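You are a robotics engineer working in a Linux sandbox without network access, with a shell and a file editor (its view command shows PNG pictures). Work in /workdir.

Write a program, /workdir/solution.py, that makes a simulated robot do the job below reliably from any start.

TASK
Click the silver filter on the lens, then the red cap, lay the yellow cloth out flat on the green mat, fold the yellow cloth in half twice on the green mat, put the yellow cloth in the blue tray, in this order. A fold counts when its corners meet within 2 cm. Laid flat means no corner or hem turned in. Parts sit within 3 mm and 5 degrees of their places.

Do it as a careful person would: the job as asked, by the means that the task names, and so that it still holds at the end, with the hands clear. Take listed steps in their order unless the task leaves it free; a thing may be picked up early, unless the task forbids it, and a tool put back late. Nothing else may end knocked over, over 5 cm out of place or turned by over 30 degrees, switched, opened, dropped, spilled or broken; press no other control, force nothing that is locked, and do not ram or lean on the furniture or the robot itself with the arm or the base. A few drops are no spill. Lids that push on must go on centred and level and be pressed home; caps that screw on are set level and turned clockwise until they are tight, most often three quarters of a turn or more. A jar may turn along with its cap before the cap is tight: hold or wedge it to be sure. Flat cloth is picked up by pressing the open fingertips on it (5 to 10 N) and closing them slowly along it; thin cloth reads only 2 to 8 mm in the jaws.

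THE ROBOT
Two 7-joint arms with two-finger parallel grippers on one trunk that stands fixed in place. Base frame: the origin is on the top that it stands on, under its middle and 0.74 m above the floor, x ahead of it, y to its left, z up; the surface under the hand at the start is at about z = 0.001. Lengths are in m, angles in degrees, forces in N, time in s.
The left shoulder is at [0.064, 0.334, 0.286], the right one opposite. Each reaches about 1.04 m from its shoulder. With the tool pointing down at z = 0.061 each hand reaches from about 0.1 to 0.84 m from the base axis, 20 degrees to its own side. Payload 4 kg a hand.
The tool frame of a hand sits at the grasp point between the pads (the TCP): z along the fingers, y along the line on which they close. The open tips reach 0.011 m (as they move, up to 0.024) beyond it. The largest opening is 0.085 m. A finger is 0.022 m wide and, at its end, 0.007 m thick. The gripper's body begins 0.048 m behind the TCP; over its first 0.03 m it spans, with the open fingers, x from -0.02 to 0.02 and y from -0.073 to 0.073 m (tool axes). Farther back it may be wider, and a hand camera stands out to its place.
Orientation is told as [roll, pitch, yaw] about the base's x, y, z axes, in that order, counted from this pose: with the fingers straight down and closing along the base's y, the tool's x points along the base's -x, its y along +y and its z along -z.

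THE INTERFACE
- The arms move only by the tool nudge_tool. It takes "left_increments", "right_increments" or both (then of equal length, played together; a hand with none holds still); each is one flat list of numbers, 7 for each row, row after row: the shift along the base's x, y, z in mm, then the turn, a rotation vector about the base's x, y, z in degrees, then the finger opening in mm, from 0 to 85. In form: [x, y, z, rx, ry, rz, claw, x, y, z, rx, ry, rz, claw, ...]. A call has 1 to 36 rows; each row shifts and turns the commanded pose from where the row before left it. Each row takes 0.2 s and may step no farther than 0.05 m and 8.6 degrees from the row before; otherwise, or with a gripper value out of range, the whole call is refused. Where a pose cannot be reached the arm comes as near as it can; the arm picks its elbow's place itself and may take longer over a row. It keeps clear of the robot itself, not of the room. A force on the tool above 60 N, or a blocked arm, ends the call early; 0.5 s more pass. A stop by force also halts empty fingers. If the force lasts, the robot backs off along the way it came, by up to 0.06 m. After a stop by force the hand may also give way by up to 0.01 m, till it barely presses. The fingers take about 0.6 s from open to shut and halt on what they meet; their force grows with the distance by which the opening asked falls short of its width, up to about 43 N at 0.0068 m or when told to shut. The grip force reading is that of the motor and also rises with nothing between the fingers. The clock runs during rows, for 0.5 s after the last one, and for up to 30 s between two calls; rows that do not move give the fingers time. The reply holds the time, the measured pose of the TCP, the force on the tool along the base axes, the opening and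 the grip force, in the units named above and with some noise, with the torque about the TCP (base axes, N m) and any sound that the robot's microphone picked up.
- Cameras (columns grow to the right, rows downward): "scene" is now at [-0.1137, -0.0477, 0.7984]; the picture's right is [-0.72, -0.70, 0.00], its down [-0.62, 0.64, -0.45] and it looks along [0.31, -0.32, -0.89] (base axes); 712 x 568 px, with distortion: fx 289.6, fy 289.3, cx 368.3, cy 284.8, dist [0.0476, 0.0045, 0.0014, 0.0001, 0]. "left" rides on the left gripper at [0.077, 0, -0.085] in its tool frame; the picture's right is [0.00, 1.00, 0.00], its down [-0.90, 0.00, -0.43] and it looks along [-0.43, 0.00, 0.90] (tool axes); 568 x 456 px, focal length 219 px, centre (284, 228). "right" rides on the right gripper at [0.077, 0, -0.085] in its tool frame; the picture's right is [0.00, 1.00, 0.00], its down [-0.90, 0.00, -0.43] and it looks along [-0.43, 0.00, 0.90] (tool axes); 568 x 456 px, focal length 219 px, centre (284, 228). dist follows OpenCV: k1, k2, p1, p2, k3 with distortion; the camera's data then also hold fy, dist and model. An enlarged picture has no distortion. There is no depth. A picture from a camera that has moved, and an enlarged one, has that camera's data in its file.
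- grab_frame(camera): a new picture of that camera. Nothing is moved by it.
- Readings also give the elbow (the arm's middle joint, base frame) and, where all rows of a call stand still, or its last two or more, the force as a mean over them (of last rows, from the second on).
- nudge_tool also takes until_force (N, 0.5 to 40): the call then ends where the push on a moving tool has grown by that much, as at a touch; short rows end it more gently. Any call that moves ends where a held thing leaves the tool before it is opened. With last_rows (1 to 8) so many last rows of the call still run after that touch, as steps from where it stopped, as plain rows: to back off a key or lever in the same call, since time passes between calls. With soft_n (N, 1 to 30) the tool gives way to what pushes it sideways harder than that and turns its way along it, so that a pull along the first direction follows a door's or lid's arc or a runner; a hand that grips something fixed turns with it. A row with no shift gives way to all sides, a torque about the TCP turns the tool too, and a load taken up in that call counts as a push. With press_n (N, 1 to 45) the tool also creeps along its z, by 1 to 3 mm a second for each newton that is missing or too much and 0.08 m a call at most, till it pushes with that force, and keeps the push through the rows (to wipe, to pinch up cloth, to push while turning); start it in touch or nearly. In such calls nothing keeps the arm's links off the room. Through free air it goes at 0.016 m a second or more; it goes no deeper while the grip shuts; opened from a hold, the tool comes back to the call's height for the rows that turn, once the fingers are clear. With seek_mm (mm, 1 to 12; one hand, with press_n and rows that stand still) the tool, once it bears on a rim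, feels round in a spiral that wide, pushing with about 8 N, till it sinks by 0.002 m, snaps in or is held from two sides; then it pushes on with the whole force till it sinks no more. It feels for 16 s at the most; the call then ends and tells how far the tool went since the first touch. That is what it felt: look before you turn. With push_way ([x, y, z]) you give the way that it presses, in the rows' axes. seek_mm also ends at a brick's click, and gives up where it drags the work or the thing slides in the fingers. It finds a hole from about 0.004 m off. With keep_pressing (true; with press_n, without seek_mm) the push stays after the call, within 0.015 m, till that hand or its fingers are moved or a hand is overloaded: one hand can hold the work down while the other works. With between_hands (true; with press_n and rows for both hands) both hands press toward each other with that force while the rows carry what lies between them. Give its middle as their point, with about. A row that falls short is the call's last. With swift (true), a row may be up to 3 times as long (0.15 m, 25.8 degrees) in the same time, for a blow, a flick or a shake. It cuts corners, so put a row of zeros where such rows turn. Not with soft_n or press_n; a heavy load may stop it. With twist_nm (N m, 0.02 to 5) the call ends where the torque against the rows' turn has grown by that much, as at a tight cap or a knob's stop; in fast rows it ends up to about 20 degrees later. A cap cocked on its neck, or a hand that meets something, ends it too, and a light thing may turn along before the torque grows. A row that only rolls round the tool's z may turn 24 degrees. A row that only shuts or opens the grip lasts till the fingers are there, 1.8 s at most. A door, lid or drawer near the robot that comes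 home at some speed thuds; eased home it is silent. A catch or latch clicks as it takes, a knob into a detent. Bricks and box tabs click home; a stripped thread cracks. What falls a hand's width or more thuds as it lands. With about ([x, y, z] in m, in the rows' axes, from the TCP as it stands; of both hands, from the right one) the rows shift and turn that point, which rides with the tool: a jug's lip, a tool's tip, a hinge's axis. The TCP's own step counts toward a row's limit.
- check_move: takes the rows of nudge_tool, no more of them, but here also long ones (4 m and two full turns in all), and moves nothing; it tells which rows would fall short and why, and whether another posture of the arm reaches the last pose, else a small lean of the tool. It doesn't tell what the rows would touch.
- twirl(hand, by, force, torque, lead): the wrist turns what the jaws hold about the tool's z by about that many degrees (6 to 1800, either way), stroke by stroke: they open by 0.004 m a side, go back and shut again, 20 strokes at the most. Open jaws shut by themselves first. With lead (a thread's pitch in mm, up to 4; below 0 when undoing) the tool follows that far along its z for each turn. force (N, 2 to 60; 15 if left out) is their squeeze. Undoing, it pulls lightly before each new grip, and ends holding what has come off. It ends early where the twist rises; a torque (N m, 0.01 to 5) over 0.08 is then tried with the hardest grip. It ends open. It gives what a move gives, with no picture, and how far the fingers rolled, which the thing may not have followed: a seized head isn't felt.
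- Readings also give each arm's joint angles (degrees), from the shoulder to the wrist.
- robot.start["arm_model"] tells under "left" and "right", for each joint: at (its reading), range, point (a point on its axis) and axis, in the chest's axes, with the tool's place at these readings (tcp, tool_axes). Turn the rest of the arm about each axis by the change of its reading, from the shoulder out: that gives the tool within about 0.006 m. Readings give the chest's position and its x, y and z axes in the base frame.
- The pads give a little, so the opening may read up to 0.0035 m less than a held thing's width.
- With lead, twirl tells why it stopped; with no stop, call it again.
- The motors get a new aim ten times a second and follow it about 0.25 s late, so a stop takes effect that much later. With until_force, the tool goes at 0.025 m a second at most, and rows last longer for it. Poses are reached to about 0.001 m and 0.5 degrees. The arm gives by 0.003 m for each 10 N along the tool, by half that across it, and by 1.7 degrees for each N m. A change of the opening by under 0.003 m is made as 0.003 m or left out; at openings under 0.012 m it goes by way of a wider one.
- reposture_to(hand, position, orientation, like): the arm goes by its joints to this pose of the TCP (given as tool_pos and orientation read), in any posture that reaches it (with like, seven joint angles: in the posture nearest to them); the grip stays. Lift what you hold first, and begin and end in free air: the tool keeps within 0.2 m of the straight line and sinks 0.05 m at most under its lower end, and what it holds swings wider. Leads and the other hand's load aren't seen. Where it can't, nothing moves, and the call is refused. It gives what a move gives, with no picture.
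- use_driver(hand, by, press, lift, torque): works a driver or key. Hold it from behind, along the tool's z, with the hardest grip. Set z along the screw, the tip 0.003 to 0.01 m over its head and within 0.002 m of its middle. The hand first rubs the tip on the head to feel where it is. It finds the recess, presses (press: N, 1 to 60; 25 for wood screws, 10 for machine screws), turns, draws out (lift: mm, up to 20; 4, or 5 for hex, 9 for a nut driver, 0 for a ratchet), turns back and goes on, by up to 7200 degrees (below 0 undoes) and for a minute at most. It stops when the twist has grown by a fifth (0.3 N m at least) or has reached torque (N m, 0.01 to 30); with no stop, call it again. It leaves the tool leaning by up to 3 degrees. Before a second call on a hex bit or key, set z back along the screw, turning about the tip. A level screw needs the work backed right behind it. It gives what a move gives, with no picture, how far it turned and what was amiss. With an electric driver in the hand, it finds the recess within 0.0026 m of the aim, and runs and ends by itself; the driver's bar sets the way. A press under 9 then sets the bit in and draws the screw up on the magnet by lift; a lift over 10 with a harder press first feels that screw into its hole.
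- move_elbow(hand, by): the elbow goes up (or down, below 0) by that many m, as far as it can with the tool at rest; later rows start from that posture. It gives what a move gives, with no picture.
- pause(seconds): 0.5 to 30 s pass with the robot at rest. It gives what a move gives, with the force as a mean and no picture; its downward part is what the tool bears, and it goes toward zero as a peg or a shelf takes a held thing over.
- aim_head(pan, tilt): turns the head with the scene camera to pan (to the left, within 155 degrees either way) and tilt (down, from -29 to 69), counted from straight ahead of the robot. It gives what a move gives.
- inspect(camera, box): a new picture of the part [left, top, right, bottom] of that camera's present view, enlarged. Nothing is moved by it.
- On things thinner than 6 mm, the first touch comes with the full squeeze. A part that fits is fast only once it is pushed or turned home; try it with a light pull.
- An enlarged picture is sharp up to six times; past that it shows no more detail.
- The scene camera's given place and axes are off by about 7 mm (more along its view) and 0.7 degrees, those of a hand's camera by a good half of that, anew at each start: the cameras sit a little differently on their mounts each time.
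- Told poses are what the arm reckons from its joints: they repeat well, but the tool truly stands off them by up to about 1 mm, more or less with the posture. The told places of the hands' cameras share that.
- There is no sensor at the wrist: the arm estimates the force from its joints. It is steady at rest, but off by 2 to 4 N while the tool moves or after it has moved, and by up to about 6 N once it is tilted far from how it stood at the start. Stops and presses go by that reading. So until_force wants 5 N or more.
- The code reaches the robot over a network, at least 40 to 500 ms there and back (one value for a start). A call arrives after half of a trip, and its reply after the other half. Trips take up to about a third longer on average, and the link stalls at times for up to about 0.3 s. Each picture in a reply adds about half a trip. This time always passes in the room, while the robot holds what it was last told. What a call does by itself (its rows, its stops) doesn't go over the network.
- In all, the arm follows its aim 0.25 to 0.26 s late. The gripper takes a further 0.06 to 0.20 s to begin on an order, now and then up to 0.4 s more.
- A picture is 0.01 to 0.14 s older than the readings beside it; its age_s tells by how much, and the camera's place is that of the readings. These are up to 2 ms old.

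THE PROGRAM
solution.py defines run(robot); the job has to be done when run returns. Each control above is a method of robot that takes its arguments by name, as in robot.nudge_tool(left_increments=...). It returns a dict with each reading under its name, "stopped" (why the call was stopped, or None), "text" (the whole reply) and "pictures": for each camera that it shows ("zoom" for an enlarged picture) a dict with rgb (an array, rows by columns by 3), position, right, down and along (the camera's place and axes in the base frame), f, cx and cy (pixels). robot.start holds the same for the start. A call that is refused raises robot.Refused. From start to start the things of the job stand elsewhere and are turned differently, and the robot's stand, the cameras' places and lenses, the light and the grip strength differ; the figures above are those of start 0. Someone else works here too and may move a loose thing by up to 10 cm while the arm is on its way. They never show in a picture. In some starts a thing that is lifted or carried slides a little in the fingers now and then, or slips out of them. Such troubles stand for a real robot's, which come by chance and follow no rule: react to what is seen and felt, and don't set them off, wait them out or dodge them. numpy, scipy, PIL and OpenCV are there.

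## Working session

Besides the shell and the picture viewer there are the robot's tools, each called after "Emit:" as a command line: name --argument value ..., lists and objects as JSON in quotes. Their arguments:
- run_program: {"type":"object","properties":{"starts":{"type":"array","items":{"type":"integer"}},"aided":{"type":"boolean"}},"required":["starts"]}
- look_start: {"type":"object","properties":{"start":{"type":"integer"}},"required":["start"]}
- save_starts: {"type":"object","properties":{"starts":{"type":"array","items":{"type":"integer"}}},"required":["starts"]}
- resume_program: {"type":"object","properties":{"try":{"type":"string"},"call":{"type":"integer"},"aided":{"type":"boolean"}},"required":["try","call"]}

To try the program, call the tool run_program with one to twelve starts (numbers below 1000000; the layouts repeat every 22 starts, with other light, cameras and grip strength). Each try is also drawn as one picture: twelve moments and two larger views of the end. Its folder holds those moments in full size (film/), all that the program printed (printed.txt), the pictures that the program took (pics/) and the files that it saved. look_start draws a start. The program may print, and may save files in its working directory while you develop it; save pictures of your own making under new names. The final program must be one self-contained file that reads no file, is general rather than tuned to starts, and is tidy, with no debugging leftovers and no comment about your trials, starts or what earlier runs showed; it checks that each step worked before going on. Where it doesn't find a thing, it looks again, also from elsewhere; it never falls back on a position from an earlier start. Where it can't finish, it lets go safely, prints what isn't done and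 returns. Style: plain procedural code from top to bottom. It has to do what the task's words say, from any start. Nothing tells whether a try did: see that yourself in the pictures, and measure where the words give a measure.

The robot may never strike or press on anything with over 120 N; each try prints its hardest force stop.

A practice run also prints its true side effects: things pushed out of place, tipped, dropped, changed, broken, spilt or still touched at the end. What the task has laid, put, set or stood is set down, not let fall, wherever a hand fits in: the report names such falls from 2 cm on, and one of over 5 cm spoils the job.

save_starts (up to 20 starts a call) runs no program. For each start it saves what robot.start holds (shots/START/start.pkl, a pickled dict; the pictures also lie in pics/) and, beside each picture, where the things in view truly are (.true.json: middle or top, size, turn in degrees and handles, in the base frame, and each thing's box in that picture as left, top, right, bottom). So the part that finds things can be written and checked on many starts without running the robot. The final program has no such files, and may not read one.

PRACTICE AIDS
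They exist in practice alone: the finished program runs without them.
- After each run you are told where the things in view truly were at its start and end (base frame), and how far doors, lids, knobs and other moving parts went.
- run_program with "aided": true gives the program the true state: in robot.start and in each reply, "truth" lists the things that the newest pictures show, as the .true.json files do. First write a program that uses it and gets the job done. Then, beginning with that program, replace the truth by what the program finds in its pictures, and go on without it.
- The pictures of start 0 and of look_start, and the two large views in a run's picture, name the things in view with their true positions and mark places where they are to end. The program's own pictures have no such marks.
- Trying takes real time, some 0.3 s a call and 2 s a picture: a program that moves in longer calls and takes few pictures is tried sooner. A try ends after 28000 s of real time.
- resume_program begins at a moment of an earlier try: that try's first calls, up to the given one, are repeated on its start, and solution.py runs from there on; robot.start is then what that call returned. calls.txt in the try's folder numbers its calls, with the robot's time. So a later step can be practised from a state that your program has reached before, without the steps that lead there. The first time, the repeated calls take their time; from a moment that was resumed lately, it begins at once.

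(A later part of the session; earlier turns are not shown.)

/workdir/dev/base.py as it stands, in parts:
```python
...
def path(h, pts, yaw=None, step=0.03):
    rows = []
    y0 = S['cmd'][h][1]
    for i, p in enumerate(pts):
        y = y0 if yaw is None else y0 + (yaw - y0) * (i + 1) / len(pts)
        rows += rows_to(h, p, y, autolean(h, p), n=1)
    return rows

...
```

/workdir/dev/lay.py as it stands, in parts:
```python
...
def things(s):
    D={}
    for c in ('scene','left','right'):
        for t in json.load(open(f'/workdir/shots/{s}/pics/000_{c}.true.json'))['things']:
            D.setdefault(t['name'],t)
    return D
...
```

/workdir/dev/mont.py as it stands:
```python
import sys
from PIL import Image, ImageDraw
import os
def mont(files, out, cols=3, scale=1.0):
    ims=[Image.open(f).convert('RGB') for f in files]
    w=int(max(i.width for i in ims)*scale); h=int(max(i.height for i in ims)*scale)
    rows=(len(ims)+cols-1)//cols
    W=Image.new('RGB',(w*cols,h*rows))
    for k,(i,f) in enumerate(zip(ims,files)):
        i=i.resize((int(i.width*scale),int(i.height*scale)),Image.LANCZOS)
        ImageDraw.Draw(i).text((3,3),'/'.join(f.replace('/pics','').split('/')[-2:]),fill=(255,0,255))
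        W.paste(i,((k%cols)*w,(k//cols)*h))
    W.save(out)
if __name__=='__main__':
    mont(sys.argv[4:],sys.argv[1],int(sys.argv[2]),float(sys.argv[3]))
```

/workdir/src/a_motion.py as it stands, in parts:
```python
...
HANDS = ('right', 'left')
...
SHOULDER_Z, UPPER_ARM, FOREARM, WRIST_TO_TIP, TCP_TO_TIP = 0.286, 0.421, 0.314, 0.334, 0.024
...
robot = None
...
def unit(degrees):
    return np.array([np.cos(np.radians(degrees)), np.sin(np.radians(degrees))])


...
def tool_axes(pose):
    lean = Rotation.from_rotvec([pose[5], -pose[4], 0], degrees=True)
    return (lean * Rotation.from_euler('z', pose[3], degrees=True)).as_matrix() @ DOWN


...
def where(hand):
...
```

Emit:
run_program --starts '[0,21,37,48]' --aided true

```text
start 0: the program ran to its end; ended at 39 s after 21 calls; force stops 0; side effects: none; picture: runs/037_start0/film.png
truly, at the start (base frame, m): zoom lens middle [0.356, -0.072, 0.033], turned 12.0 degrees; silver filter middle [0.258, -0.094, 0.011], turned -125.0 degrees; red cap middle [0.036, -0.14, 0.008], turned 4.0 degrees; yellow cloth middle [0.236, -0.431, 0.012], its own corners [[0.076, -0.447, 0.014], [0.157, -0.63, 0.003], [0.346, -0.377, 0.003], [0.374, -0.277, 0.01]], 43% lying open; green mat top [0.228, -0.43, 0.002], turned 90.0 degrees; lens tray top [0.14, -0.83, 0.004], turned -93.0 degrees; dust blower middle [0.568, -0.37, 0.063], turned 90.0 degrees; white stock carton middle [0.558, -0.6, 0.038], turned -84.0 degrees; dusting brush middle [0.548, -0.481, 0.004], turned -65.0 degrees; white stock carton middle [0.57, -0.678, 0.038], turned -93.0 degrees; white stock carton middle [0.563, -0.24, 0.03], turned -86.0 degrees; white stock carton middle [0.558, -0.756, 0.038], turned -88.0 degrees
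truly, at the end (base frame, m): zoom lens middle [0.356, -0.072, 0.033], turned 12.0 degrees; silver filter middle [0.258, -0.094, 0.011], turned -125.0 degrees; red cap middle [0.036, -0.14, 0.008], turned 4.0 degrees; yellow cloth middle [0.236, -0.431, 0.012], its own corners [[0.076, -0.447, 0.014], [0.157, -0.63, 0.003], [0.346, -0.377, 0.003], [0.374, -0.277, 0.01]], 43% lying open; green mat top [0.228, -0.43, 0.002], turned 90.0 degrees; lens tray top [0.14, -0.83, 0.004], turned -93.0 degrees; white stock carton middle [0.558, -0.6, 0.038], turned -84.0 degrees; white stock carton middle [0.57, -0.678, 0.038], turned -93.0 degrees; white stock carton middle [0.563, -0.24, 0.03], turned -86.0 degrees; white stock carton middle [0.558, -0.756, 0.038], turned -88.0 degrees; dusting brush middle [0.548, -0.481, 0.004], turned -65.0 degrees; blue tray middle [0.14, -0.83, 0.014], turned -93.0 degrees; blue patch plug middle [0.138, 0.095, 0.008], turned -25.0 degrees; yellow patch plug middle [0.068, 0.075, 0.008], turned -25.0 degrees; green patch plug middle [0.103, 0.12, 0.008], turned -25.0 degrees; dust blower middle [0.568, -0.37, 0.063], turned 90.0 degrees
 t 8.0 right [  0.2999  -0.3203   0.2999  89.7526   0.2019 -19.9011] F [-3.1, -1.7, -0.9] w 0.0853 0.2 q [43.8, -5.0, 15.3, 111.8, 19.0, 83.2, -122.9]
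 t 12.5 right [  0.3297  -0.3593   0.3002 180.3114  20.1026  -0.3701] F [-0.8, -1.8, -0.2] w 0.0853 0.0 q [50.8, -29.8, 31.5, 123.7, 24.7, 64.6, -27.2]
 t 17.0 right [  0.3003  -0.4002   0.2991 269.8      0.0702  20.0999] F [-1.6, -1.6, 1.6] w 0.0853 0.1 q [85.3, -55.0, 57.0, 108.3, 27.8, 93.5, 57.0]
 t 21.3 right [  0.239   -0.0997   0.2601 270.0356  -0.2042  20.1999] F [-1.4, -2.3, -0.1] w 0.0853 0.1 q [106.9, -23.8, 51.8, 125.2, 8.6, 53.4, 31.1]
 t 30.7 left [  0.3003  -0.1305   0.2599  89.7351   0.0999 -19.9007] F [-1.2, 0.3, 0.3] w 0.0853 0.1 q [61.7, 17.7, 8.8, 93.6, -17.8, 53.9, 45.3]
 t 34.9 left [  0.3302  -0.1309   0.2605 180.3105  20.3025  -0.3689] F [-0.7, -0.6, -0.5] w 0.0853 0.0 q [95.4, 28.6, 38.9, 82.1, 0.2, 64.7, -62.1]
 t 38.9 left [  0.2996  -0.1296   0.2594 249.8705   6.5227  18.9105] F [1.0, 0.5, -1.7] w 0.0853 0.0 q [89.2, 48.3, 50.9, 51.5, -18.2, 103.1, -119.3]

start 21: the program ran to its end; ended at 38 s after 21 calls; force stops 0; side effects: none; picture: runs/037_start21/film.png
truly, at the start (base frame, m): zoom lens middle [0.221, -0.414, 0.033], turned -91.0 degrees; silver filter middle [0.351, -0.466, 0.011], turned 24.0 degrees; red cap middle [0.262, -0.517, 0.007], turned 67.0 degrees; yellow cloth middle [0.142, -0.064, 0.012], its own corners [[0.24, 0.064, 0.015], [0.051, 0.131, 0.003], [0.105, -0.181, 0.003], [0.16, -0.269, 0.011]], 43% lying open; green mat top [0.172, -0.07, 0.002], turned -90.0 degrees; lens tray top [0.306, 0.344, 0.004], turned 88.0 degrees; red patch plug middle [0.402, -0.585, 0.008], turned 155.0 degrees; white patch plug middle [0.367, -0.63, 0.008], turned 155.0 degrees; yellow patch plug middle [0.332, -0.575, 0.008], turned 155.0 degrees; green patch plug middle [0.297, -0.62, 0.008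], turned 155.0 degrees; blue patch plug middle [0.262, -0.595, 0.008], turned 155.0 degrees
truly, at the end (base frame, m): zoom lens middle [0.221, -0.414, 0.033], turned -91.0 degrees; silver filter middle [0.351, -0.466, 0.011], turned 24.0 degrees; red cap middle [0.262, -0.517, 0.007], turned 67.0 degrees; yellow cloth middle [0.142, -0.064, 0.012], its own corners [[0.24, 0.064, 0.015], [0.051, 0.131, 0.003], [0.105, -0.181, 0.003], [0.16, -0.269, 0.011]], 43% lying open; green mat top [0.172, -0.07, 0.002], turned -90.0 degrees; lens tray top [0.306, 0.344, 0.004], turned 88.0 degrees; green patch plug middle [0.297, -0.62, 0.008], turned 155.0 degrees; blue patch plug middle [0.262, -0.595, 0.008], turned 155.0 degrees; yellow patch plug middle [0.332, -0.575, 0.008], turned 155.0 degrees; white patch plug middle [0.367, -0.63, 0.008], turned 155.0 degrees; red patch plug middle [0.402, -0.585, 0.008], turned 155.0 degrees; blue tray middle [0.306, 0.344, 0.014], turned 88.0 degrees
 t 8.3 right [  0.3     -0.08     0.2996  90.1354   0.2392 -20.0995] F [0.0, 1.4, 1.4] w 0.0853 0.1 q [34.2, 21.2, -32.5, 84.6, 19.3, 96.0, -157.7]
 t 12.8 right [  0.3305  -0.1199   0.3011 179.8651  19.7995  -0.2386] F [0.2, 1.2, -0.5] w 0.0853 0.0 q [1.7, -6.1, -45.3, 110.6, 11.8, 60.7, -52.1]
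 t 17.4 right [  0.3008  -0.1596   0.2993 269.7642   0.2751  20.2991] F [1.7, 1.2, 1.1] w 0.0853 0.0 q [1.7, -7.5, -9.4, 114.2, -22.4, 70.3, 85.8]
 t 21.7 right [  0.2397  -0.49     0.2596 270.2175  -0.1715  19.8995] F [0.7, 0.9, 1.7] w 0.0853 0.1 q [-27.2, 5.7, 32.7, 109.8, -12.7, 83.2, 154.0]
 t 29.4 left [  0.3      0.0498   0.2597  89.7     -0.1047 -19.9997] F [1.9, 1.1, -0.2] w 0.0853 0.1 q [52.1, 0.6, 18.0, 114.6, -20.4, 55.1, 66.5]
 t 33.6 left [  0.3305   0.0498   0.2599 180.0823  20.1001  -0.067 ] F [0.3, 1.8, -0.3] w 0.0853 0.0 q [88.9, 4.5, 30.7, 110.9, 17.9, 55.7, -67.5]
 t 37.5 left [  0.3      0.0505   0.2605 250.2471   7.0301  18.726 ] F [-0.8, 1.2, -1.2] w 0.0853 0.1 q [93.1, 22.6, 44.0, 91.9, 1.8, 81.5, -120.6]

start 37: the program ran to its end; ended at 41 s after 21 calls; force stops 0; side effects: none; picture: runs/037_start37/film.png
truly, at the start (base frame, m): zoom lens middle [0.247, -0.045, 0.034], turned 142.0 degrees; silver filter middle [0.051, 0.086, 0.011], turned 100.0 degrees; red cap middle [0.146, 0.046, 0.007], turned -160.0 degrees; yellow cloth middle [0.268, -0.36, 0.012], its own corners [[0.114, -0.404, 0.015], [0.227, -0.571, 0.003], [0.367, -0.287, 0.003], [0.376, -0.183, 0.011]], 43% lying open; green mat top [0.228, -0.33, 0.002], turned 90.0 degrees; lens tray top [0.156, -0.736, 0.004], turned -89.0 degrees; white stock carton middle [0.558, -0.5, 0.038], turned -84.0 degrees; white stock carton middle [0.57, -0.578, 0.038], turned -93.0 degrees; white stock carton middle [0.563, -0.14, 0.03], turned -86.0 degrees; dusting brush middle [0.548, -0.381, 0.004], turned -65.0 degrees; dust blower middle [0.568, -0.27, 0.063], turned 90.0 degrees; white stock carton middle [0.558, -0.656, 0.038], turned -88.0 degrees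; white stock carton middle [0.57, -0.734, 0.038], turned -99.0 degrees
truly, at the end (base frame, m): zoom lens middle [0.247, -0.045, 0.034], turned 142.0 degrees; silver filter middle [0.051, 0.086, 0.011], turned 100.0 degrees; red cap middle [0.146, 0.046, 0.007], turned -160.0 degrees; yellow cloth middle [0.268, -0.36, 0.012], its own corners [[0.114, -0.404, 0.015], [0.227, -0.571, 0.003], [0.367, -0.287, 0.003], [0.376, -0.183, 0.011]], 43% lying open; green mat top [0.228, -0.33, 0.002], turned 90.0 degrees; lens tray top [0.156, -0.736, 0.004], turned -89.0 degrees; blue tray middle [0.156, -0.736, 0.014], turned -89.0 degrees; white stock carton middle [0.558, -0.656, 0.038], turned -88.0 degrees; white stock carton middle [0.57, -0.578, 0.038], turned -93.0 degrees; white stock carton middle [0.558, -0.5, 0.038], turned -84.0 degrees; white stock carton middle [0.563, -0.14, 0.03], turned -86.0 degrees; white stock carton middle [0.57, -0.734, 0.038], turned -99.0 degrees; dust blower middle [0.568, -0.27, 0.063], turned 90.0 degrees; dusting brush middle [0.548, -0.381, 0.004], turned -65.0 degrees
 t 7.9 right [  0.2998  -0.3206   0.3004  90.2356   0.2747 -20.1991] F [1.2, -1.8, 2.5] w 0.0852 0.0 q [50.7, -5.3, 21.3, 111.9, 19.7, 83.5, -123.5]
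 t 12.7 right [  0.3293  -0.3598   0.2999 179.6649  19.8986  -0.3083] F [1.2, -2.0, 1.8] w 0.0852 0.1 q [58.8, -32.4, 34.1, 123.7, 28.8, 67.6, -34.0]
 t 17.4 right [  0.3005  -0.4004   0.2998 269.9      0.0351  20.1   ] F [-0.3, 0.8, 1.5] w 0.0852 0.1 q [91.6, -62.0, 50.8, 108.1, 32.1, 99.3, 46.8]
 t 22.2 right [  0.2393  -0.0993   0.2596 270.3651   0.0658  19.8009] F [1.0, -1.0, 0.5] w 0.0852 0.1 q [116.2, -28.7, 54.1, 125.1, 16.9, 55.2, 20.7]
 t 32.3 left [  0.2996  -0.1296   0.2607  90.0347   0.204  -19.6999] F [-0.3, -0.7, -0.5] w 0.0852 0.1 q [57.8, 17.6, 3.4, 93.3, -15.1, 53.7, 42.6]
 t 36.6 left [  0.3294  -0.1301   0.2597 180.0466  20.2003  -0.2711] F [-0.1, -0.2, -0.9] w 0.0852 0.0 q [92.4, 27.7, 33.6, 82.1, 3.2, 64.8, -64.3]
 t 40.8 left [  0.3     -0.1301   0.259  249.9      6.8045  18.5941] F [-0.9, -0.8, 0.5] w 0.0852 0.0 q [87.7, 46.8, 45.3, 52.0, -14.4, 101.8, -121.7]

start 48: the program ran to its end; ended at 40 s after 21 calls; force stops 0; side effects: none; picture: runs/037_start48/film.png
truly, at the start (base frame, m): zoom lens middle [0.031, -0.12, 0.033], turned -42.0 degrees; silver filter middle [0.328, -0.086, 0.011], turned -64.0 degrees; red cap middle [0.101, -0.037, 0.007], turned -78.0 degrees; yellow cloth middle [0.281, -0.451, 0.012], its own corners [[0.162, -0.557, 0.015], [0.334, -0.659, 0.003], [0.341, -0.345, 0.003], [0.305, -0.246, 0.011]], 42% lying open; green mat top [0.228, -0.43, 0.002], turned 90.0 degrees; lens tray top [0.108, -0.834, 0.004], turned -89.0 degrees; white stock carton middle [0.558, -0.6, 0.038], turned -84.0 degrees; white stock carton middle [0.57, -0.678, 0.038], turned -93.0 degrees; white stock carton middle [0.558, -0.756, 0.038], turned -88.0 degrees; dusting brush middle [0.548, -0.481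, 0.004], turned -65.0 degrees; white stock carton middle [0.57, -0.834, 0.038], turned -99.0 degrees; dust blower middle [0.568, -0.37, 0.063], turned 90.0 degrees; white stock carton middle [0.563, -0.24, 0.03], turned -86.0 degrees
truly, at the end (base frame, m): zoom lens middle [0.031, -0.12, 0.033], turned -42.0 degrees; silver filter middle [0.328, -0.086, 0.011], turned -64.0 degrees; red cap middle [0.101, -0.037, 0.007], turned -78.0 degrees; yellow cloth middle [0.281, -0.451, 0.012], its own corners [[0.162, -0.557, 0.015], [0.334, -0.659, 0.003], [0.341, -0.345, 0.003], [0.305, -0.246, 0.011]], 42% lying open; green mat top [0.228, -0.43, 0.002], turned 90.0 degrees; lens tray top [0.108, -0.834, 0.004], turned -89.0 degrees; white stock carton middle [0.558, -0.6, 0.038], turned -84.0 degrees; white stock carton middle [0.57, -0.678, 0.038], turned -93.0 degrees; white stock carton middle [0.563, -0.24, 0.03], turned -86.0 degrees; dusting brush middle [0.548, -0.481, 0.004], turned -65.0 degrees; blue patch plug middle [0.138, 0.095, 0.008], turned -25.0 degrees; blue tray middle [0.108, -0.834, 0.014], turned -89.0 degrees; yellow patch plug middle [0.068, 0.075, 0.008], turned -25.0 degrees; green patch plug middle [0.103, 0.12, 0.008], turned -25.0 degrees; dust blower middle [0.568, -0.37, 0.063], turned 90.0 degrees
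 t 8.0 right [  0.3004  -0.3201   0.3     89.9532   0.2712 -20.1003] F [-0.5, 0.4, -0.5] w 0.0853 0.2 q [7.8, -4.0, -17.8, 110.9, 17.1, 82.0, -119.3]
 t 12.4 right [  0.3293  -0.3603   0.3002 180.2476  19.8011  -0.2024] F [-0.3, 2.8, -0.2] w 0.0853 0.0 q [26.7, -24.0, 21.5, 123.3, 12.3, 59.8, -9.5]
 t 16.9 right [  0.3002  -0.4      0.2995 269.8644   0.2395  20.1995] F [-0.9, 1.4, 0.6] w 0.0853 0.1 q [60.6, -21.5, 77.1, 108.7, 1.4, 81.5, 104.2]
 t 21.2 right [  0.2409  -0.1      0.2604 270.      -0.      19.9   ] F [-1.0, 0.6, 0.6] w 0.0853 0.0 q [60.6, -11.7, 22.8, 124.2, -13.7, 54.9, 59.0]
 t 31.1 left [  0.2994  -0.1306   0.2605  89.9651  -0.204  -19.7999] F [0.7, 0.1, -0.4] w 0.0853 0.1 q [60.2, 17.8, 6.8, 93.2, -16.9, 54.2, 44.1]
 t 35.2 left [  0.3293  -0.1295   0.2606 180.0177  20.1      0.1021] F [1.8, -0.1, -0.4] w 0.0853 0.1 q [94.1, 28.4, 36.8, 81.7, 1.3, 65.4, -62.7]
 t 39.2 left [  0.3     -0.13     0.26   250.2651   6.8666  18.5723] F [0.9, -0.5, -0.4] w 0.0853 0.0 q [88.7, 47.4, 48.3, 51.9, -16.3, 102.2, -120.8]
```

```bash
cd /workdir; ls runs | tail -4
```

```text
037_start0
037_start21
037_start37
037_start48
```

```bash
cd /workdir && ls runs/037_start0/pics | grep png | tr '\n' ' '; python3 dev/mont.py my/m.png 4 0.85 $(ls runs/037_start0/pics/*.png | tail -12)
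```

```text
000_left.png 000_right.png 000_scene.png 004_right.png 005_zoom.png 007_right.png 008_zoom.png 011_right.png 012_zoom.png 015_right.png 016_zoom.png 019_scene.png 021_left.png 024_left.png 026_left.png 
```

View /workdir/my/m.png

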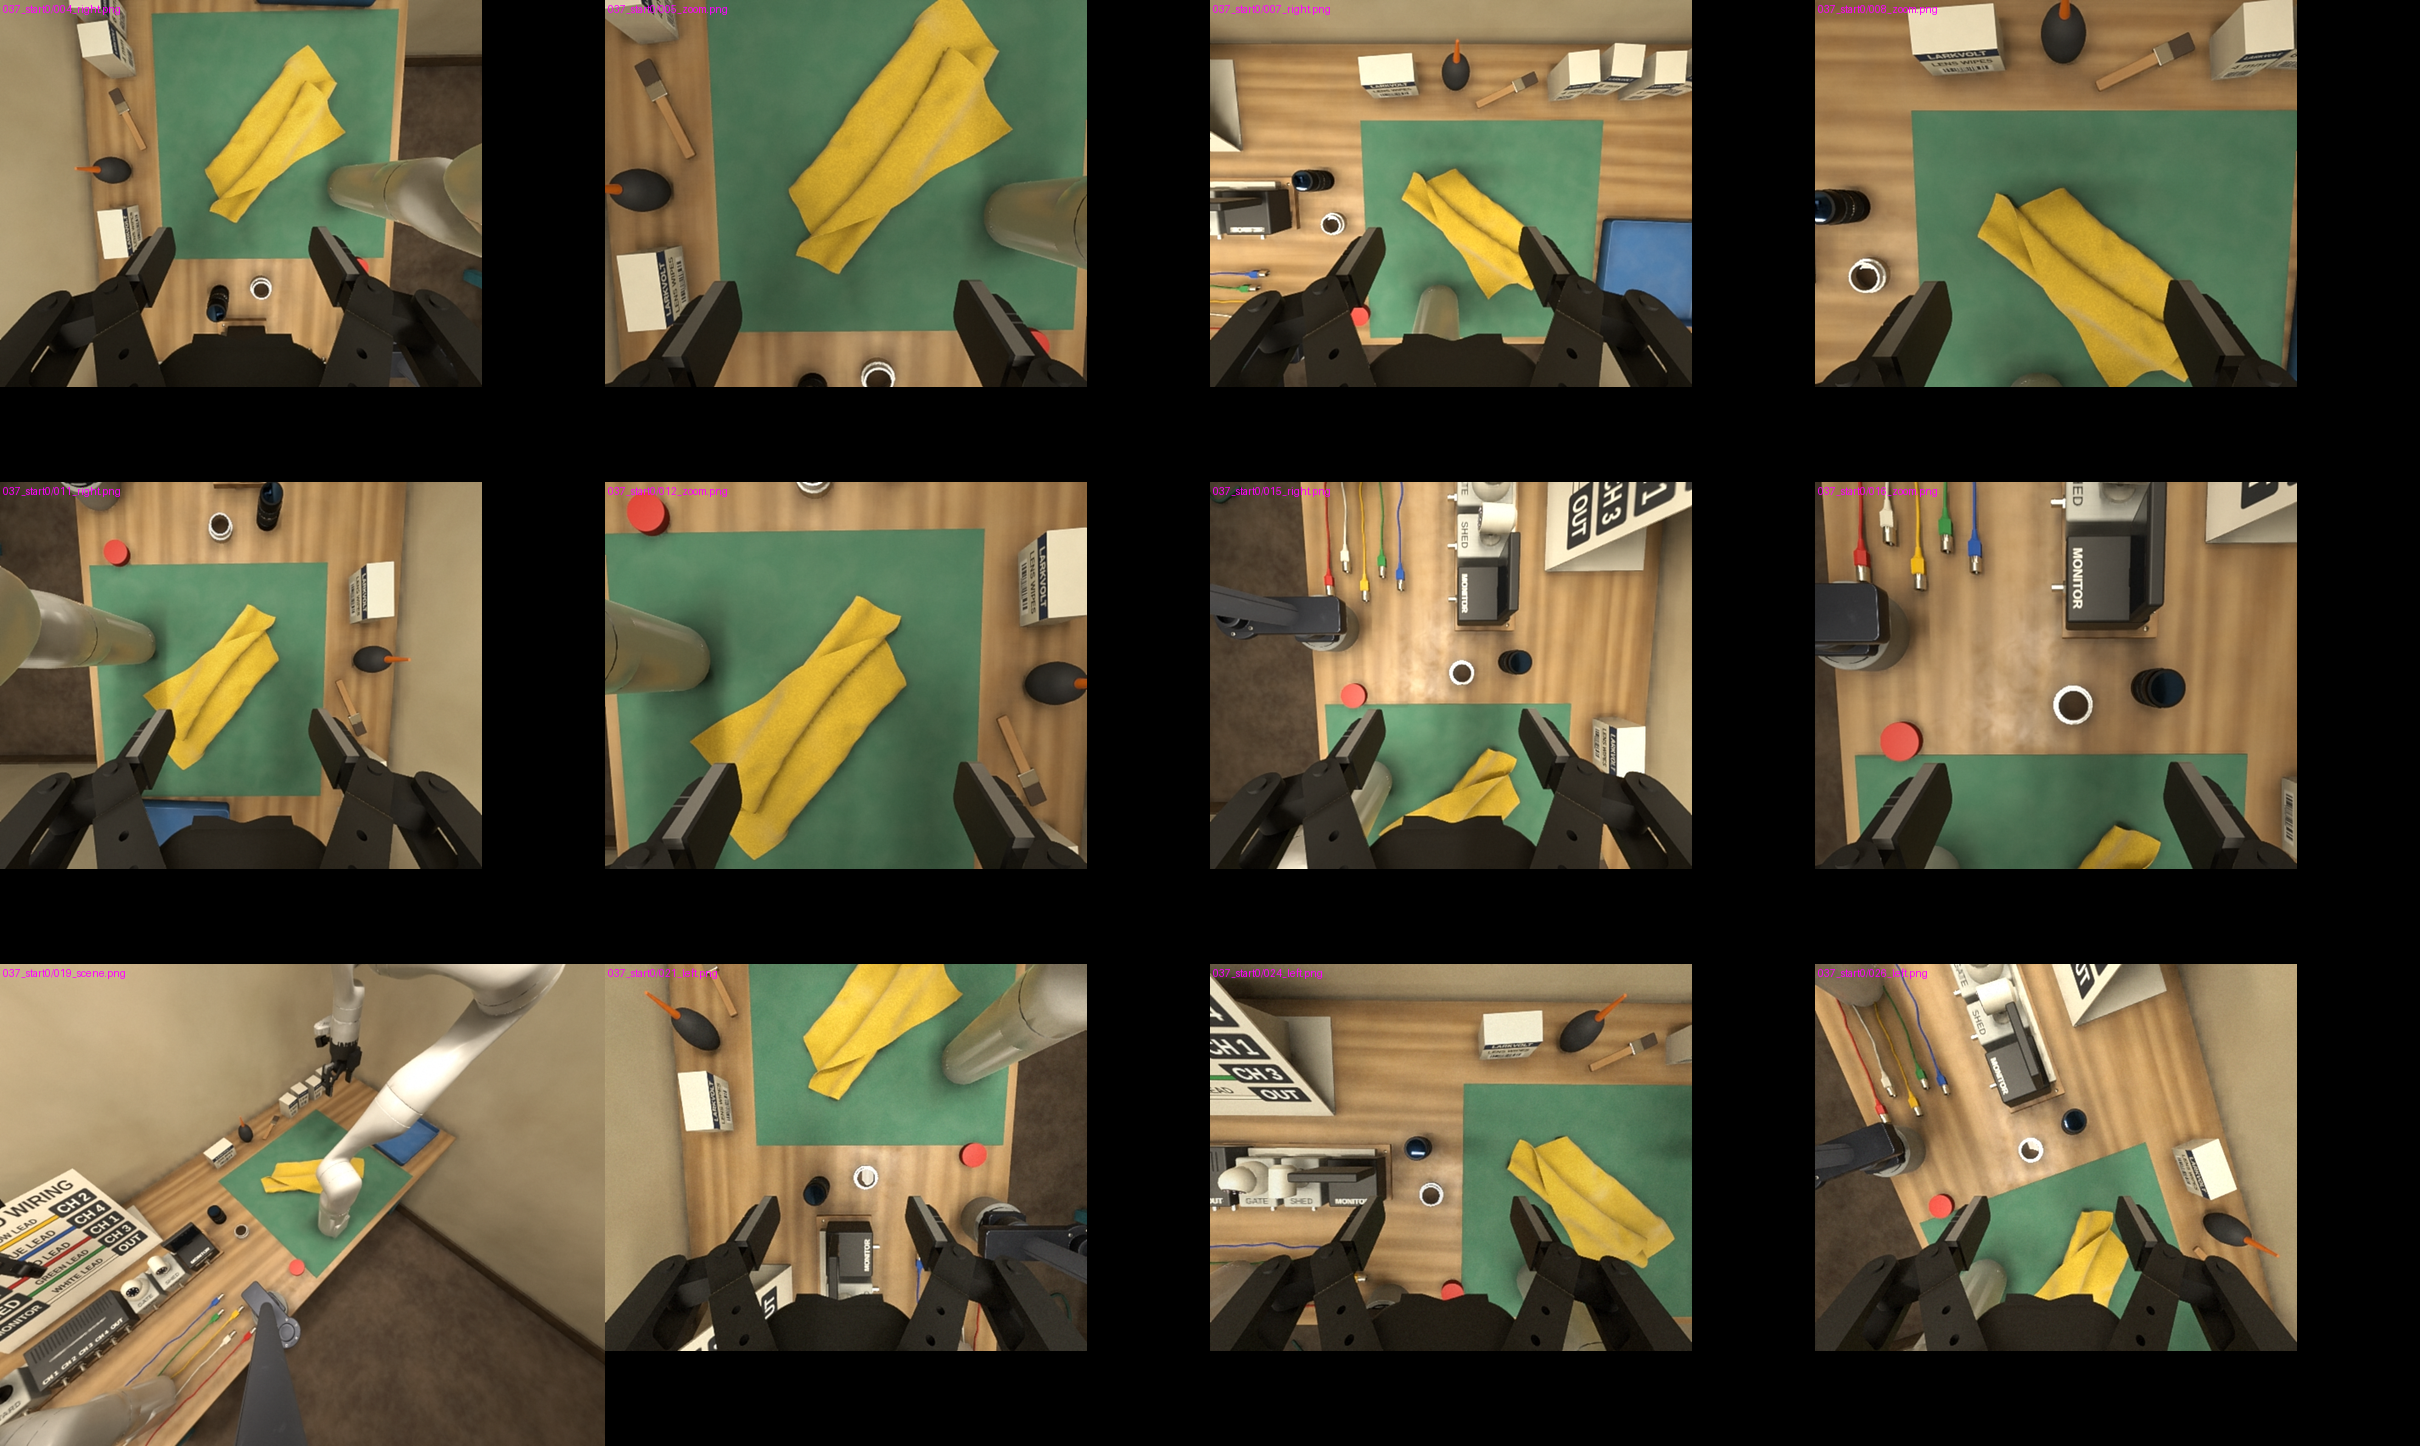

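```bash
cd /workdir && cat > dev/load.py <<'EOF'
import json, glob, cv2, numpy as np, os
def pic(path):
    d = json.load(open(path[:-4] + '.json'))
    d = {k: np.array(v) if isinstance(v, list) else v for k, v in d.items()}
    d['rgb'] = cv2.imread(path)[:, :, ::-1].copy()
    return d
def pics(run, pat='*'):
    return [(os.path.basename(p), pic(p)) for p in sorted(glob.glob(f'/workdir/{run}/pics/{pat}.png'))]
def load(*names):
    g = {}
    exec(''.join(open('/workdir/src/' + n).read() for n in (names or sorted(os.listdir('/workdir/src')))), g)
    return g
def sheet(ims, cols, path='/workdir/my/m.png', rgb=True):
    H = max(i.shape[0] for i in ims); W = max(i.shape[1] for i in ims)
    ims = [np.pad(i if i.ndim == 3 else np.dstack([i] * 3), ((0, H - i.shape[0] + 2), (0, W - i.shape[1] + 2), (0, 0))) for i in ims]
    while len(ims) % cols: ims.append(ims[0] * 0)
    o = np.vstack([np.hstack(ims[i:i + cols]) for i in range(0, len(ims), cols)])
    cv2.imwrite(path, o[:, :, ::-1] if rgb else o)
EOF
cat > /tmp/st.py <<'EOF'
import sys; sys.path.insert(0,'/workdir/dev')
from load import *; from lay import things
np.set_printoptions(precision=2, suppress=True, linewidth=200)
def proj(P,X):
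    d=np.array(X)-P['position']; x=d@P['right']/(d@P['along']); y=d@P['down']/(d@P['along'])
    if 'dist' in P: r=x*x+y*y; k=1+P['dist'][0]*r+P['dist'][1]*r*r; x*=k;y*=k
    return int(round(P['cx']+P['f']*x)),int(round(P['cy']+P['f']*y))
out={}
for s in range(24):
    D=things(s); m=D['green mat']['top']; sg=1 if m[1]<-0.2 else -1
    pts={'mat':[m[0]+0.2*sg,m[1]+0.22*sg,0],'mat2':[m[0]+0.2*sg,m[1]-0.2*sg,0],'cloth':np.array(D['yellow cloth']['centre'])+[0.04,0.04,0],'tray':D['lens tray']['top'],'cap':np.array(D['red cap']['centre'])+[0,0,0.007],'wood':[m[0]+0.2*sg,m[1]+0.30*sg,0],'wood2':[m[0]+0.28*sg,m[1]-0.0*sg,0]}
    for c in ('scene','left','right'):
        P=pic(f'/workdir/shots/{s}/pics/000_{c}.png'); H,W=P['rgb'].shape[:2]
        for n,X in pts.items():
            u,v=proj(P,X)
            if 5<u<W-5 and 5<v<(H-5 if c=='scene' else 250):
                col=np.median(P['rgb'][v-1:v+2,u-1:u+2].reshape(-1,3),0).astype(np.uint8)
                out.setdefault(n,[]).append(cv2.cvtColor(col[None,None],cv2.COLOR_RGB2HSV)[0,0])
for n,v in out.items():
    v=np.array(v,float); v[v[:,0]>160,0]-=180
    print(n,len(v),'H',np.percentile(v[:,0],[2,10,50,90,98]),'S',np.percentile(v[:,1],[2,10,50,90,98]),'V',np.percentile(v[:,2],[2,10,50,90,98]))
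ims=[]
for s in range(24): ims.append(cv2.resize(pic(f'/workdir/shots/{s}/pics/000_right.png')['rgb'][:300],None,fx=0.55,fy=0.55,interpolation=cv2.INTER_AREA))
sheet(ims,6)
EOF
python3 /tmp/st.py
```

```text
mat 70 H [64.  65.9 70.  75.  77. ] S [71.  75.9 83.  92.1 96. ] V [112.38 119.   137.5  160.2  171.1 ]
mat2 53 H [18.   30.2  70.   75.8  76.96] S [19.16 55.4  83.   93.8  96.96] V [104.08 109.2  132.   157.   168.64]
cloth 66 H [20.  21.  23.  25.5 30. ] S [103.7 142.  172.5 190.  196.5] V [158.6 181.  230.5 254.  255. ]
tray 26 H [105. 105. 106. 107. 108.] S [112.  123.  131.  145.5 149. ] V [139.5 147.  174.  191.5 195.5]
cap 27 H [1. 2. 2. 3. 4.] S [115.52 131.6  151.   168.2  170.  ] V [226.16 234.   252.   255.   255.  ]
wood 67 H [14.   15.   16.   17.4  19.36] S [ 67.24  94.   115.   132.4  135.  ] V [145.52 163.2  189.   219.4  234.04]
wood2 70 H [14.   14.   16.   17.   30.86] S [ 62.8  115.6  126.   138.2  144.62] V [105.52 118.9  141.5  165.8  205.24]
```

View /workdir/my/m.png

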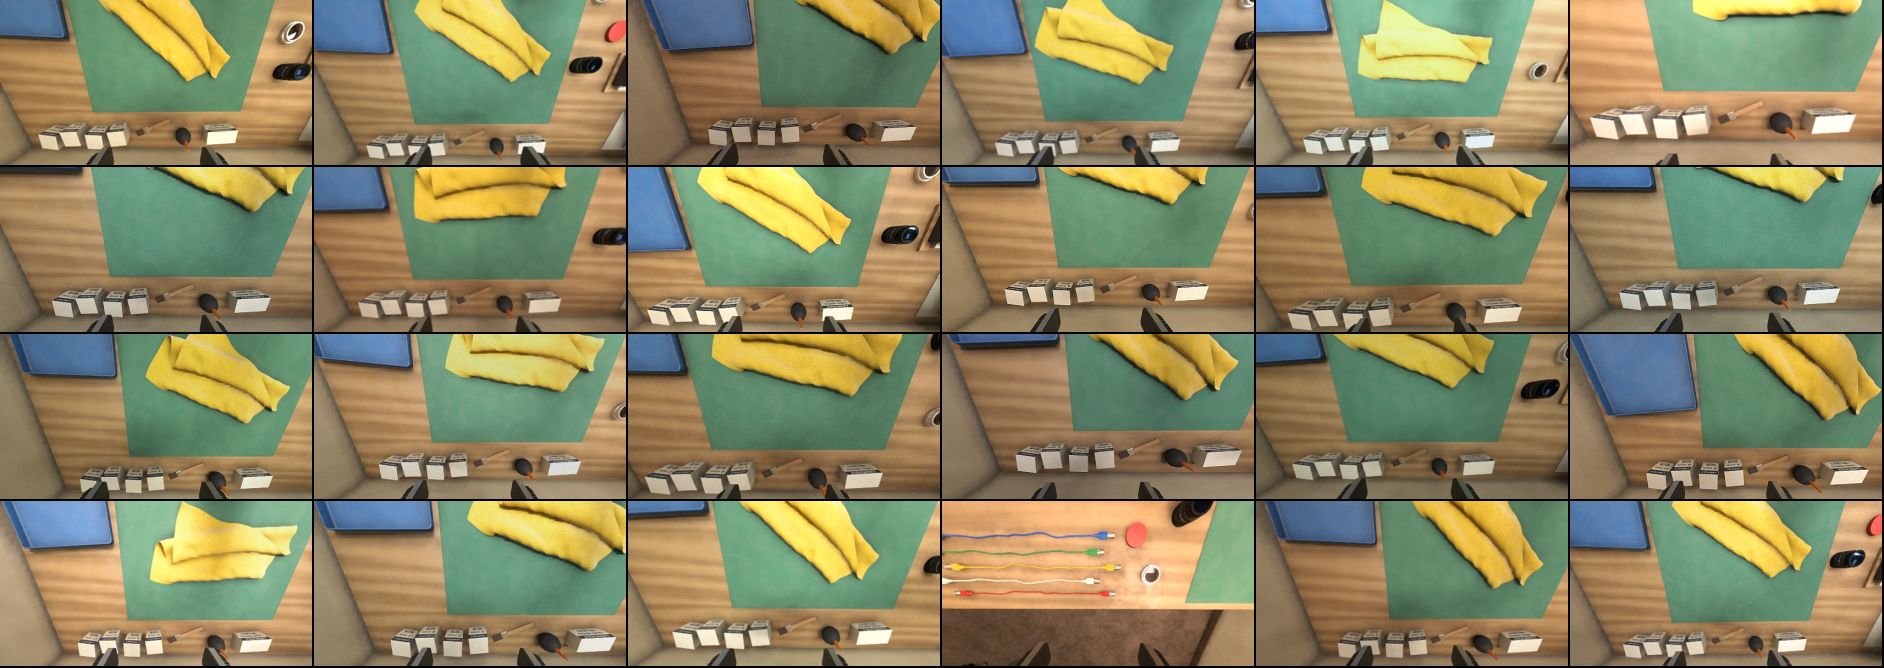

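```bash
cd /workdir && cat > src/b_camera.py <<'EOF'


# ---------------------------------------------------------------- cameras

MAT_Z = 0.002
mounts = {name: np.zeros(6) for name in ('scene',) + HANDS}


def picture(name, aim=None, zoom=1.0):
    """A new picture of a camera, enlarged round the point `aim` if one is given."""
    if aim is None:
        return dict(robot.grab_frame(camera=name)['pictures'][name], name=name)
    pose = where(name)
    axes = tool_axes(pose)
    x, y, z = axes.T @ (np.asarray(aim) - pose[:3]) + [-0.077, 0, 0.085 + TCP_TO_TIP]
    size = np.array([568, 456])
    middle = size / 2 + 219 * np.array([y, -0.9 * x - 0.43 * z]) / max(0.9 * z - 0.43 * x, 0.01)
    corner = np.clip(middle - size / zoom / 2, 0, size - size / zoom)
    box = [int(v) for v in (*corner, *(corner + size / zoom))]
    return dict(robot.inspect(camera=name, box=box)['pictures']['zoom'], name=name)


def camera_pose(pic, mount=None):
    """Place and axes of the camera, corrected for how it really sits on its mount."""
    mount = mounts[pic['name']] if mount is None else mount
    axes = np.column_stack([pic['right'], pic['down'], pic['along']])
    return pic['position'] + axes @ mount[:3], axes @ Rotation.from_rotvec(mount[3:]).as_matrix()


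def radial_stretch(pic, flat):
    k1, k2 = pic.get('dist', (0, 0))[:2]
    r2 = np.sum(flat ** 2, axis=-1, keepdims=True)
    return 1 + k1 * r2 + k2 * r2 ** 2


def to_pixels(pic, points):
    place, axes = camera_pose(pic)
    seen = (np.asarray(points) - place) @ axes
    flat = np.clip(seen[..., :2] / np.maximum(seen[..., 2:], 1e-3), -3, 3)
    return flat * radial_stretch(pic, flat) * pic['f'] + [pic['cx'], pic['cy']] - 0.5


def to_plane(pic, pixels, z, mount=None):
    """Where the rays of these pixels meet the level plane at height z."""
    bent = (np.asarray(pixels) + 0.5 - [pic['cx'], pic['cy']]) / pic['f']
    flat = bent
    for _ in range(5 if 'dist' in pic else 0):
        flat = bent / radial_stretch(pic, flat)
    place, axes = camera_pose(pic, mount)
    rays = flat @ axes[:, :2].T + axes[:, 2]
    return place[:2] + rays[..., :2] * (z - place[2]) / np.minimum(rays[..., 2:], -1e-3)


def sample(pic, points, image=None):
    """Colours (or another image's values) at a grid of points; black where the picture ends."""
    pixels = to_pixels(pic, points).astype(np.float32)
    return cv2.remap(pic['rgb'] if image is None else image, pixels[..., 0], pixels[..., 1], cv2.INTER_LINEAR)


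def grid(middle, half, cell, z):
    """Points of a level square; a cell's [column, row] counts along [x, y]."""
    steps = np.arange(-round(half / cell), round(half / cell) + 1) * cell
    x, y = np.meshgrid(middle[0] + steps, middle[1] + steps)
    return np.dstack([x, y, np.full_like(x, z)])


def channels(rgb):
    return [channel.astype(np.float32) + 1 for channel in np.moveaxis(rgb, -1, 0)]


def is_green(rgb):
    r, g, b = channels(rgb)
    return (g > 1.12 * r) & (g > 1.04 * b) & (g > 35)


def is_yellow(rgb):
    r, g, b = channels(rgb)
    return (2 * g - r - b > 0.2 * g) & (r > 0.93 * g) & (b < 0.66 * g) & (g > 25)


def is_blue(rgb):
    r, g, b = channels(rgb)
    return (b > 1.45 * r) & (b > 1.15 * g) & (b > 35)


def is_red(rgb):
    r, g, b = channels(rgb)
    return (r > 1.6 * g) & (g < 1.28 * b) & (r > 90)


def is_wood(rgb):
    r, g, b = channels(rgb)
    return (r > 1.1 * g) & (r < 1.6 * g) & (g > 1.12 * b) & (2 * g - r - b < 0.18 * g) & (r > 70)


def cleaned(mask, size):
    return cv2.morphologyEx(mask.astype(np.uint8), cv2.MORPH_OPEN, np.ones((size, size), np.uint8))


def largest_part(mask):
    count, labels, stats, _ = cv2.connectedComponentsWithStats(mask)
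    return (labels == 1 + np.argmax(stats[1:, cv2.CC_STAT_AREA])).astype(np.uint8) if count > 1 else mask


# ---------------------------------------------------------------- mat, tray and the cameras' mounts

def rectangle_around(points):
    """The smallest rectangle round the points: [x, y, turn within 45 degrees, length along x, along y]."""
    (x, y), (a, b), turn = cv2.minAreaRect(np.float32(points))
    quarters = round(turn / 90)
    return np.array([x, y, turn - 90 * quarters, *((b, a) if quarters % 2 else (a, b))])


def outside(rectangle, points):
    """How far the points lie outside the rectangle; negative inside."""
    offset = np.asarray(points) - rectangle[:2]
    along = np.abs(offset @ unit(rectangle[2])) - rectangle[3] / 2
    across = np.abs(offset @ unit(rectangle[2] + 90)) - rectangle[4] / 2
    return np.maximum(along, across)


def rough_mat(pics):
    points = grid((0.25, 0), 1.0, 0.004, MAT_Z)
    views = [sample(pic, points) for pic in pics]
    green = cleaned(np.any([is_green(view) for view in views], axis=0), 7)
    yellow = cleaned(np.any([is_yellow(view) for view in views], axis=0), 7)
    green &= largest_part(cv2.dilate(green | yellow, np.ones((9, 9), np.uint8)))
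    return rectangle_around(points[green > 0][:, :2]) if green.sum() > 4000 else None


def mat_edge_pixels(pic):
    """Pixels, to a fraction, at which the green of the mat meets the wood."""
    rgb = cv2.GaussianBlur(pic['rgb'], (0, 0), 0.8)
    r, g, b = channels(rgb)
    greenness = g - r
    green, wood = cleaned(is_green(rgb), 3) > 0, cleaned(is_wood(rgb), 3) > 0
    found = []
    for step in ((0, 1), (0, -1), (1, 0), (-1, 0)):
        def ahead(image, count):
            return np.roll(image, (-count * step[0], -count * step[1]), axis=(0, 1))
        level = (ahead(greenness, -3) + ahead(greenness, 4)) / 2
        here, there = greenness - level, ahead(greenness, 1) - level
        edge = ahead(green, -3) & ahead(wood, 4) & (here >= 0) & (there < 0)
        rows, columns = np.nonzero(edge[5:-5, 5:-5])
        part = (here / np.maximum(here - there, 1e-3))[rows + 5, columns + 5]
        found.append(np.column_stack([columns + 5 + step[1] * part, rows + 5 + step[0] * part]))
    return np.vstack(found)[::3]


def calibrate(pics, mat):
    """Finds the mounts, and the mat, for which all pictures agree on the mat's edges."""
    edges = [mat_edge_pixels(pic) for pic in pics]
    spread = np.concatenate([[0.007] * 3 + [0.012] * 3] + [[0.004] * 3 + [0.007] * 3] * 2)

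    def misses(values, pic, pixels):
        mount = values[5:].reshape(3, 6)[list(mounts).index(pic['name'])]
        return outside(values[:5], to_plane(pic, pixels, MAT_Z, mount))

    values = np.concatenate([mat, *mounts.values()])
    for gate in (0.04, 0.012, 0.003):
        kept = [(pic, edge[np.abs(misses(values, pic, edge)) < gate]) for pic, edge in zip(pics, edges)]

        def errors(values):
            edge_errors = [misses(values, pic, edge) * (0.3 if 'dist' in pic else 1) for pic, edge in kept]
            return np.concatenate(edge_errors + [0.001 * values[5:] / spread])
        scale = np.concatenate([[0.005, 0.005, 1, 0.005, 0.005], spread])
        values = least_squares(errors, values, loss='soft_l1', f_scale=gate / 4, x_scale=scale, max_nfev=15).x
    mounts.update(zip(mounts, values[5:].reshape(3, 6)))
    return values[:5]
EOF
cat > /tmp/t1.py <<'EOF'
import sys,time; sys.path.insert(0,'/workdir/dev')
from load import *; from lay import things
np.set_printoptions(precision=2, suppress=True, linewidth=200)
for s in (0,21,37,48):
  for sel in ('all','few'):
    g=load(); D=things(s%22)
    P=[dict(p,name=n[4:-4]) for n,p in pics(f'runs/037_start{s}') if 'zoom' not in n]
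    t=time.time(); mat=g['rough_mat'](P[:3]); t1=time.time()
    Q=P if sel=='all' else [P[i] for i in (0,1,2,3,5,8,10)]
    m=g['calibrate'](Q,mat)
    print(s,sel,'rough',(mat[:2]-D['green mat']['top'][:2])*1000,mat[2:]*[1,1000,1000],'fit',(m[:2]-D['green mat']['top'][:2])*1000,m[2:]*[1,1000,1000],'t %.2f %.2f'%(t1-t,time.time()-t1))
    for k,v in g['mounts'].items(): print('   ',k,v[:3]*1000,np.degrees(v[3:]))
    print('    rms',[round(float(np.median(np.abs(g['outside'](m,g['to_plane'](p,g['mat_edge_pixels'](p),0.002))))*1000),2) for p in P])
EOF
python3 /tmp/t1.py
```

```text
0 all rough [10. -0.] [  0. 512. 540.] fit [ 0.5  -1.17] [ -0.02 519.89 540.54] t 0.18 0.99
    scene [  3.85   4.75 -11.18] [ 0.09  0.31 -0.13]
    right [0.16 0.76 1.37] [ 0.3  -0.26  0.42]
    left [ 2.47 -3.47 -6.57] [ 0.35 -0.11 -0.12]
    rms [0.29, 0.32, 0.3, 0.27, 0.26, 0.23, 0.55, 0.34, 0.31, 0.28, 0.26]
0 few rough [10. -0.] [  0. 512. 540.] fit [ 0.44 -1.1 ] [ -0.02 520.18 540.83] t 0.19 0.62
    scene [  4.31   4.18 -11.96] [ 0.04  0.27 -0.13]
    right [0.39 1.3  1.17] [ 0.34 -0.28  0.41]
    left [ 1.13 -4.01 -6.6 ] [ 0.27  0.03 -0.09]
    rms [0.28, 0.2, 0.29, 0.28, 0.42, 0.3, 1.0, 0.36, 0.24, 0.42, 0.27]
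21 all rough [8.9  2.88] [ -0.58 518.4  545.14] fit [0.59 0.25] [ -0.05 517.87 538.25] t 0.12 0.72
    scene [3.72 0.41 1.16] [-0.49  0.14 -0.41]
    right [4.4  4.69 4.79] [-0.21 -0.13 -0.09]
    left [-1.67 -0.99  3.75] [-0.37 -0.22  0.5 ]
    rms [0.17, 0.31, 0.16, 0.28, 0.49, 0.42, 10.53, 0.17, 0.27, 0.26, 0.26]
21 few rough [8.9  2.88] [ -0.58 518.4  545.14] fit [0.57 0.23] [ -0.02 518.06 538.24] t 0.15 0.44
    scene [3.58 0.91 1.03] [-0.46  0.15 -0.44]
    right [4.22 5.34 4.79] [-0.16 -0.12 -0.11]
    left [-1.45 -1.19  3.6 ] [-0.39 -0.22  0.46]
    rms [0.15, 0.31, 0.17, 0.31, 0.76, 0.36, 10.28, 0.16, 0.21, 0.44, 0.25]
37 all rough [-6.  2.] [  0. 528. 536.] fit [-0.28  0.38] [ -0.09 518.8  538.78] t 0.13 0.61
    scene [-3.93  0.62 10.86] [ 0.67 -0.13  0.24]
    right [ 0.6   3.53 -2.06] [-0.5   0.06  0.01]
    left [ 1.17  1.28 -3.48] [ 0.21 -0.12  0.03]
    rms [0.14, 0.25, 0.24, 0.28, 0.23, 0.16, 0.38, 0.24, 0.37, 0.11, 0.33]
37 few rough [-6.  2.] [  0. 528. 536.] fit [-0.17  0.34] [ -0.11 518.77 538.71] t 0.13 0.40
    scene [-3.44  0.03 10.78] [ 0.64 -0.17  0.27]
    right [ 0.36  3.78 -1.93] [-0.47  0.06  0.03]
    left [ 1.27  1.41 -3.39] [ 0.22 -0.13  0.04]
    rms [0.18, 0.21, 0.23, 0.2, 0.44, 0.28, 0.49, 0.25, 0.28, 0.27, 0.22]
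48 all rough [ 4. -4.] [ -0. 516. 540.] fit [-0.52  0.51] [  0.01 519.03 539.57] t 0.13 0.62
    scene [-3.39  1.26 -8.16] [-0.25 -0.08  0.24]
    right [-1.19 -2.24 -2.19] [-0.03 -0.03  0.03]
    left [ 1.83 -6.88 -2.07] [-0.05  0.21 -0.38]
    rms [0.18, 0.3, 0.27, 0.19, 0.21, 0.26, 0.57, 0.29, 0.4, 0.22, 0.25]
48 few rough [ 4. -4.] [ -0. 516. 540.] fit [-0.48  0.46] [  0.03 519.12 539.86] t 0.13 0.44
    scene [-3.42  1.86 -8.18] [-0.21 -0.08  0.21]
    right [-0.79 -1.36 -2.3 ] [ 0.05 -0.07 -0.  ]
    left [ 2.33 -6.47 -1.99] [ 0.03  0.17 -0.43]
    rms [0.12, 0.19, 0.26, 0.22, 0.31, 0.28, 1.06, 0.3, 0.19, 0.39, 0.22]
```

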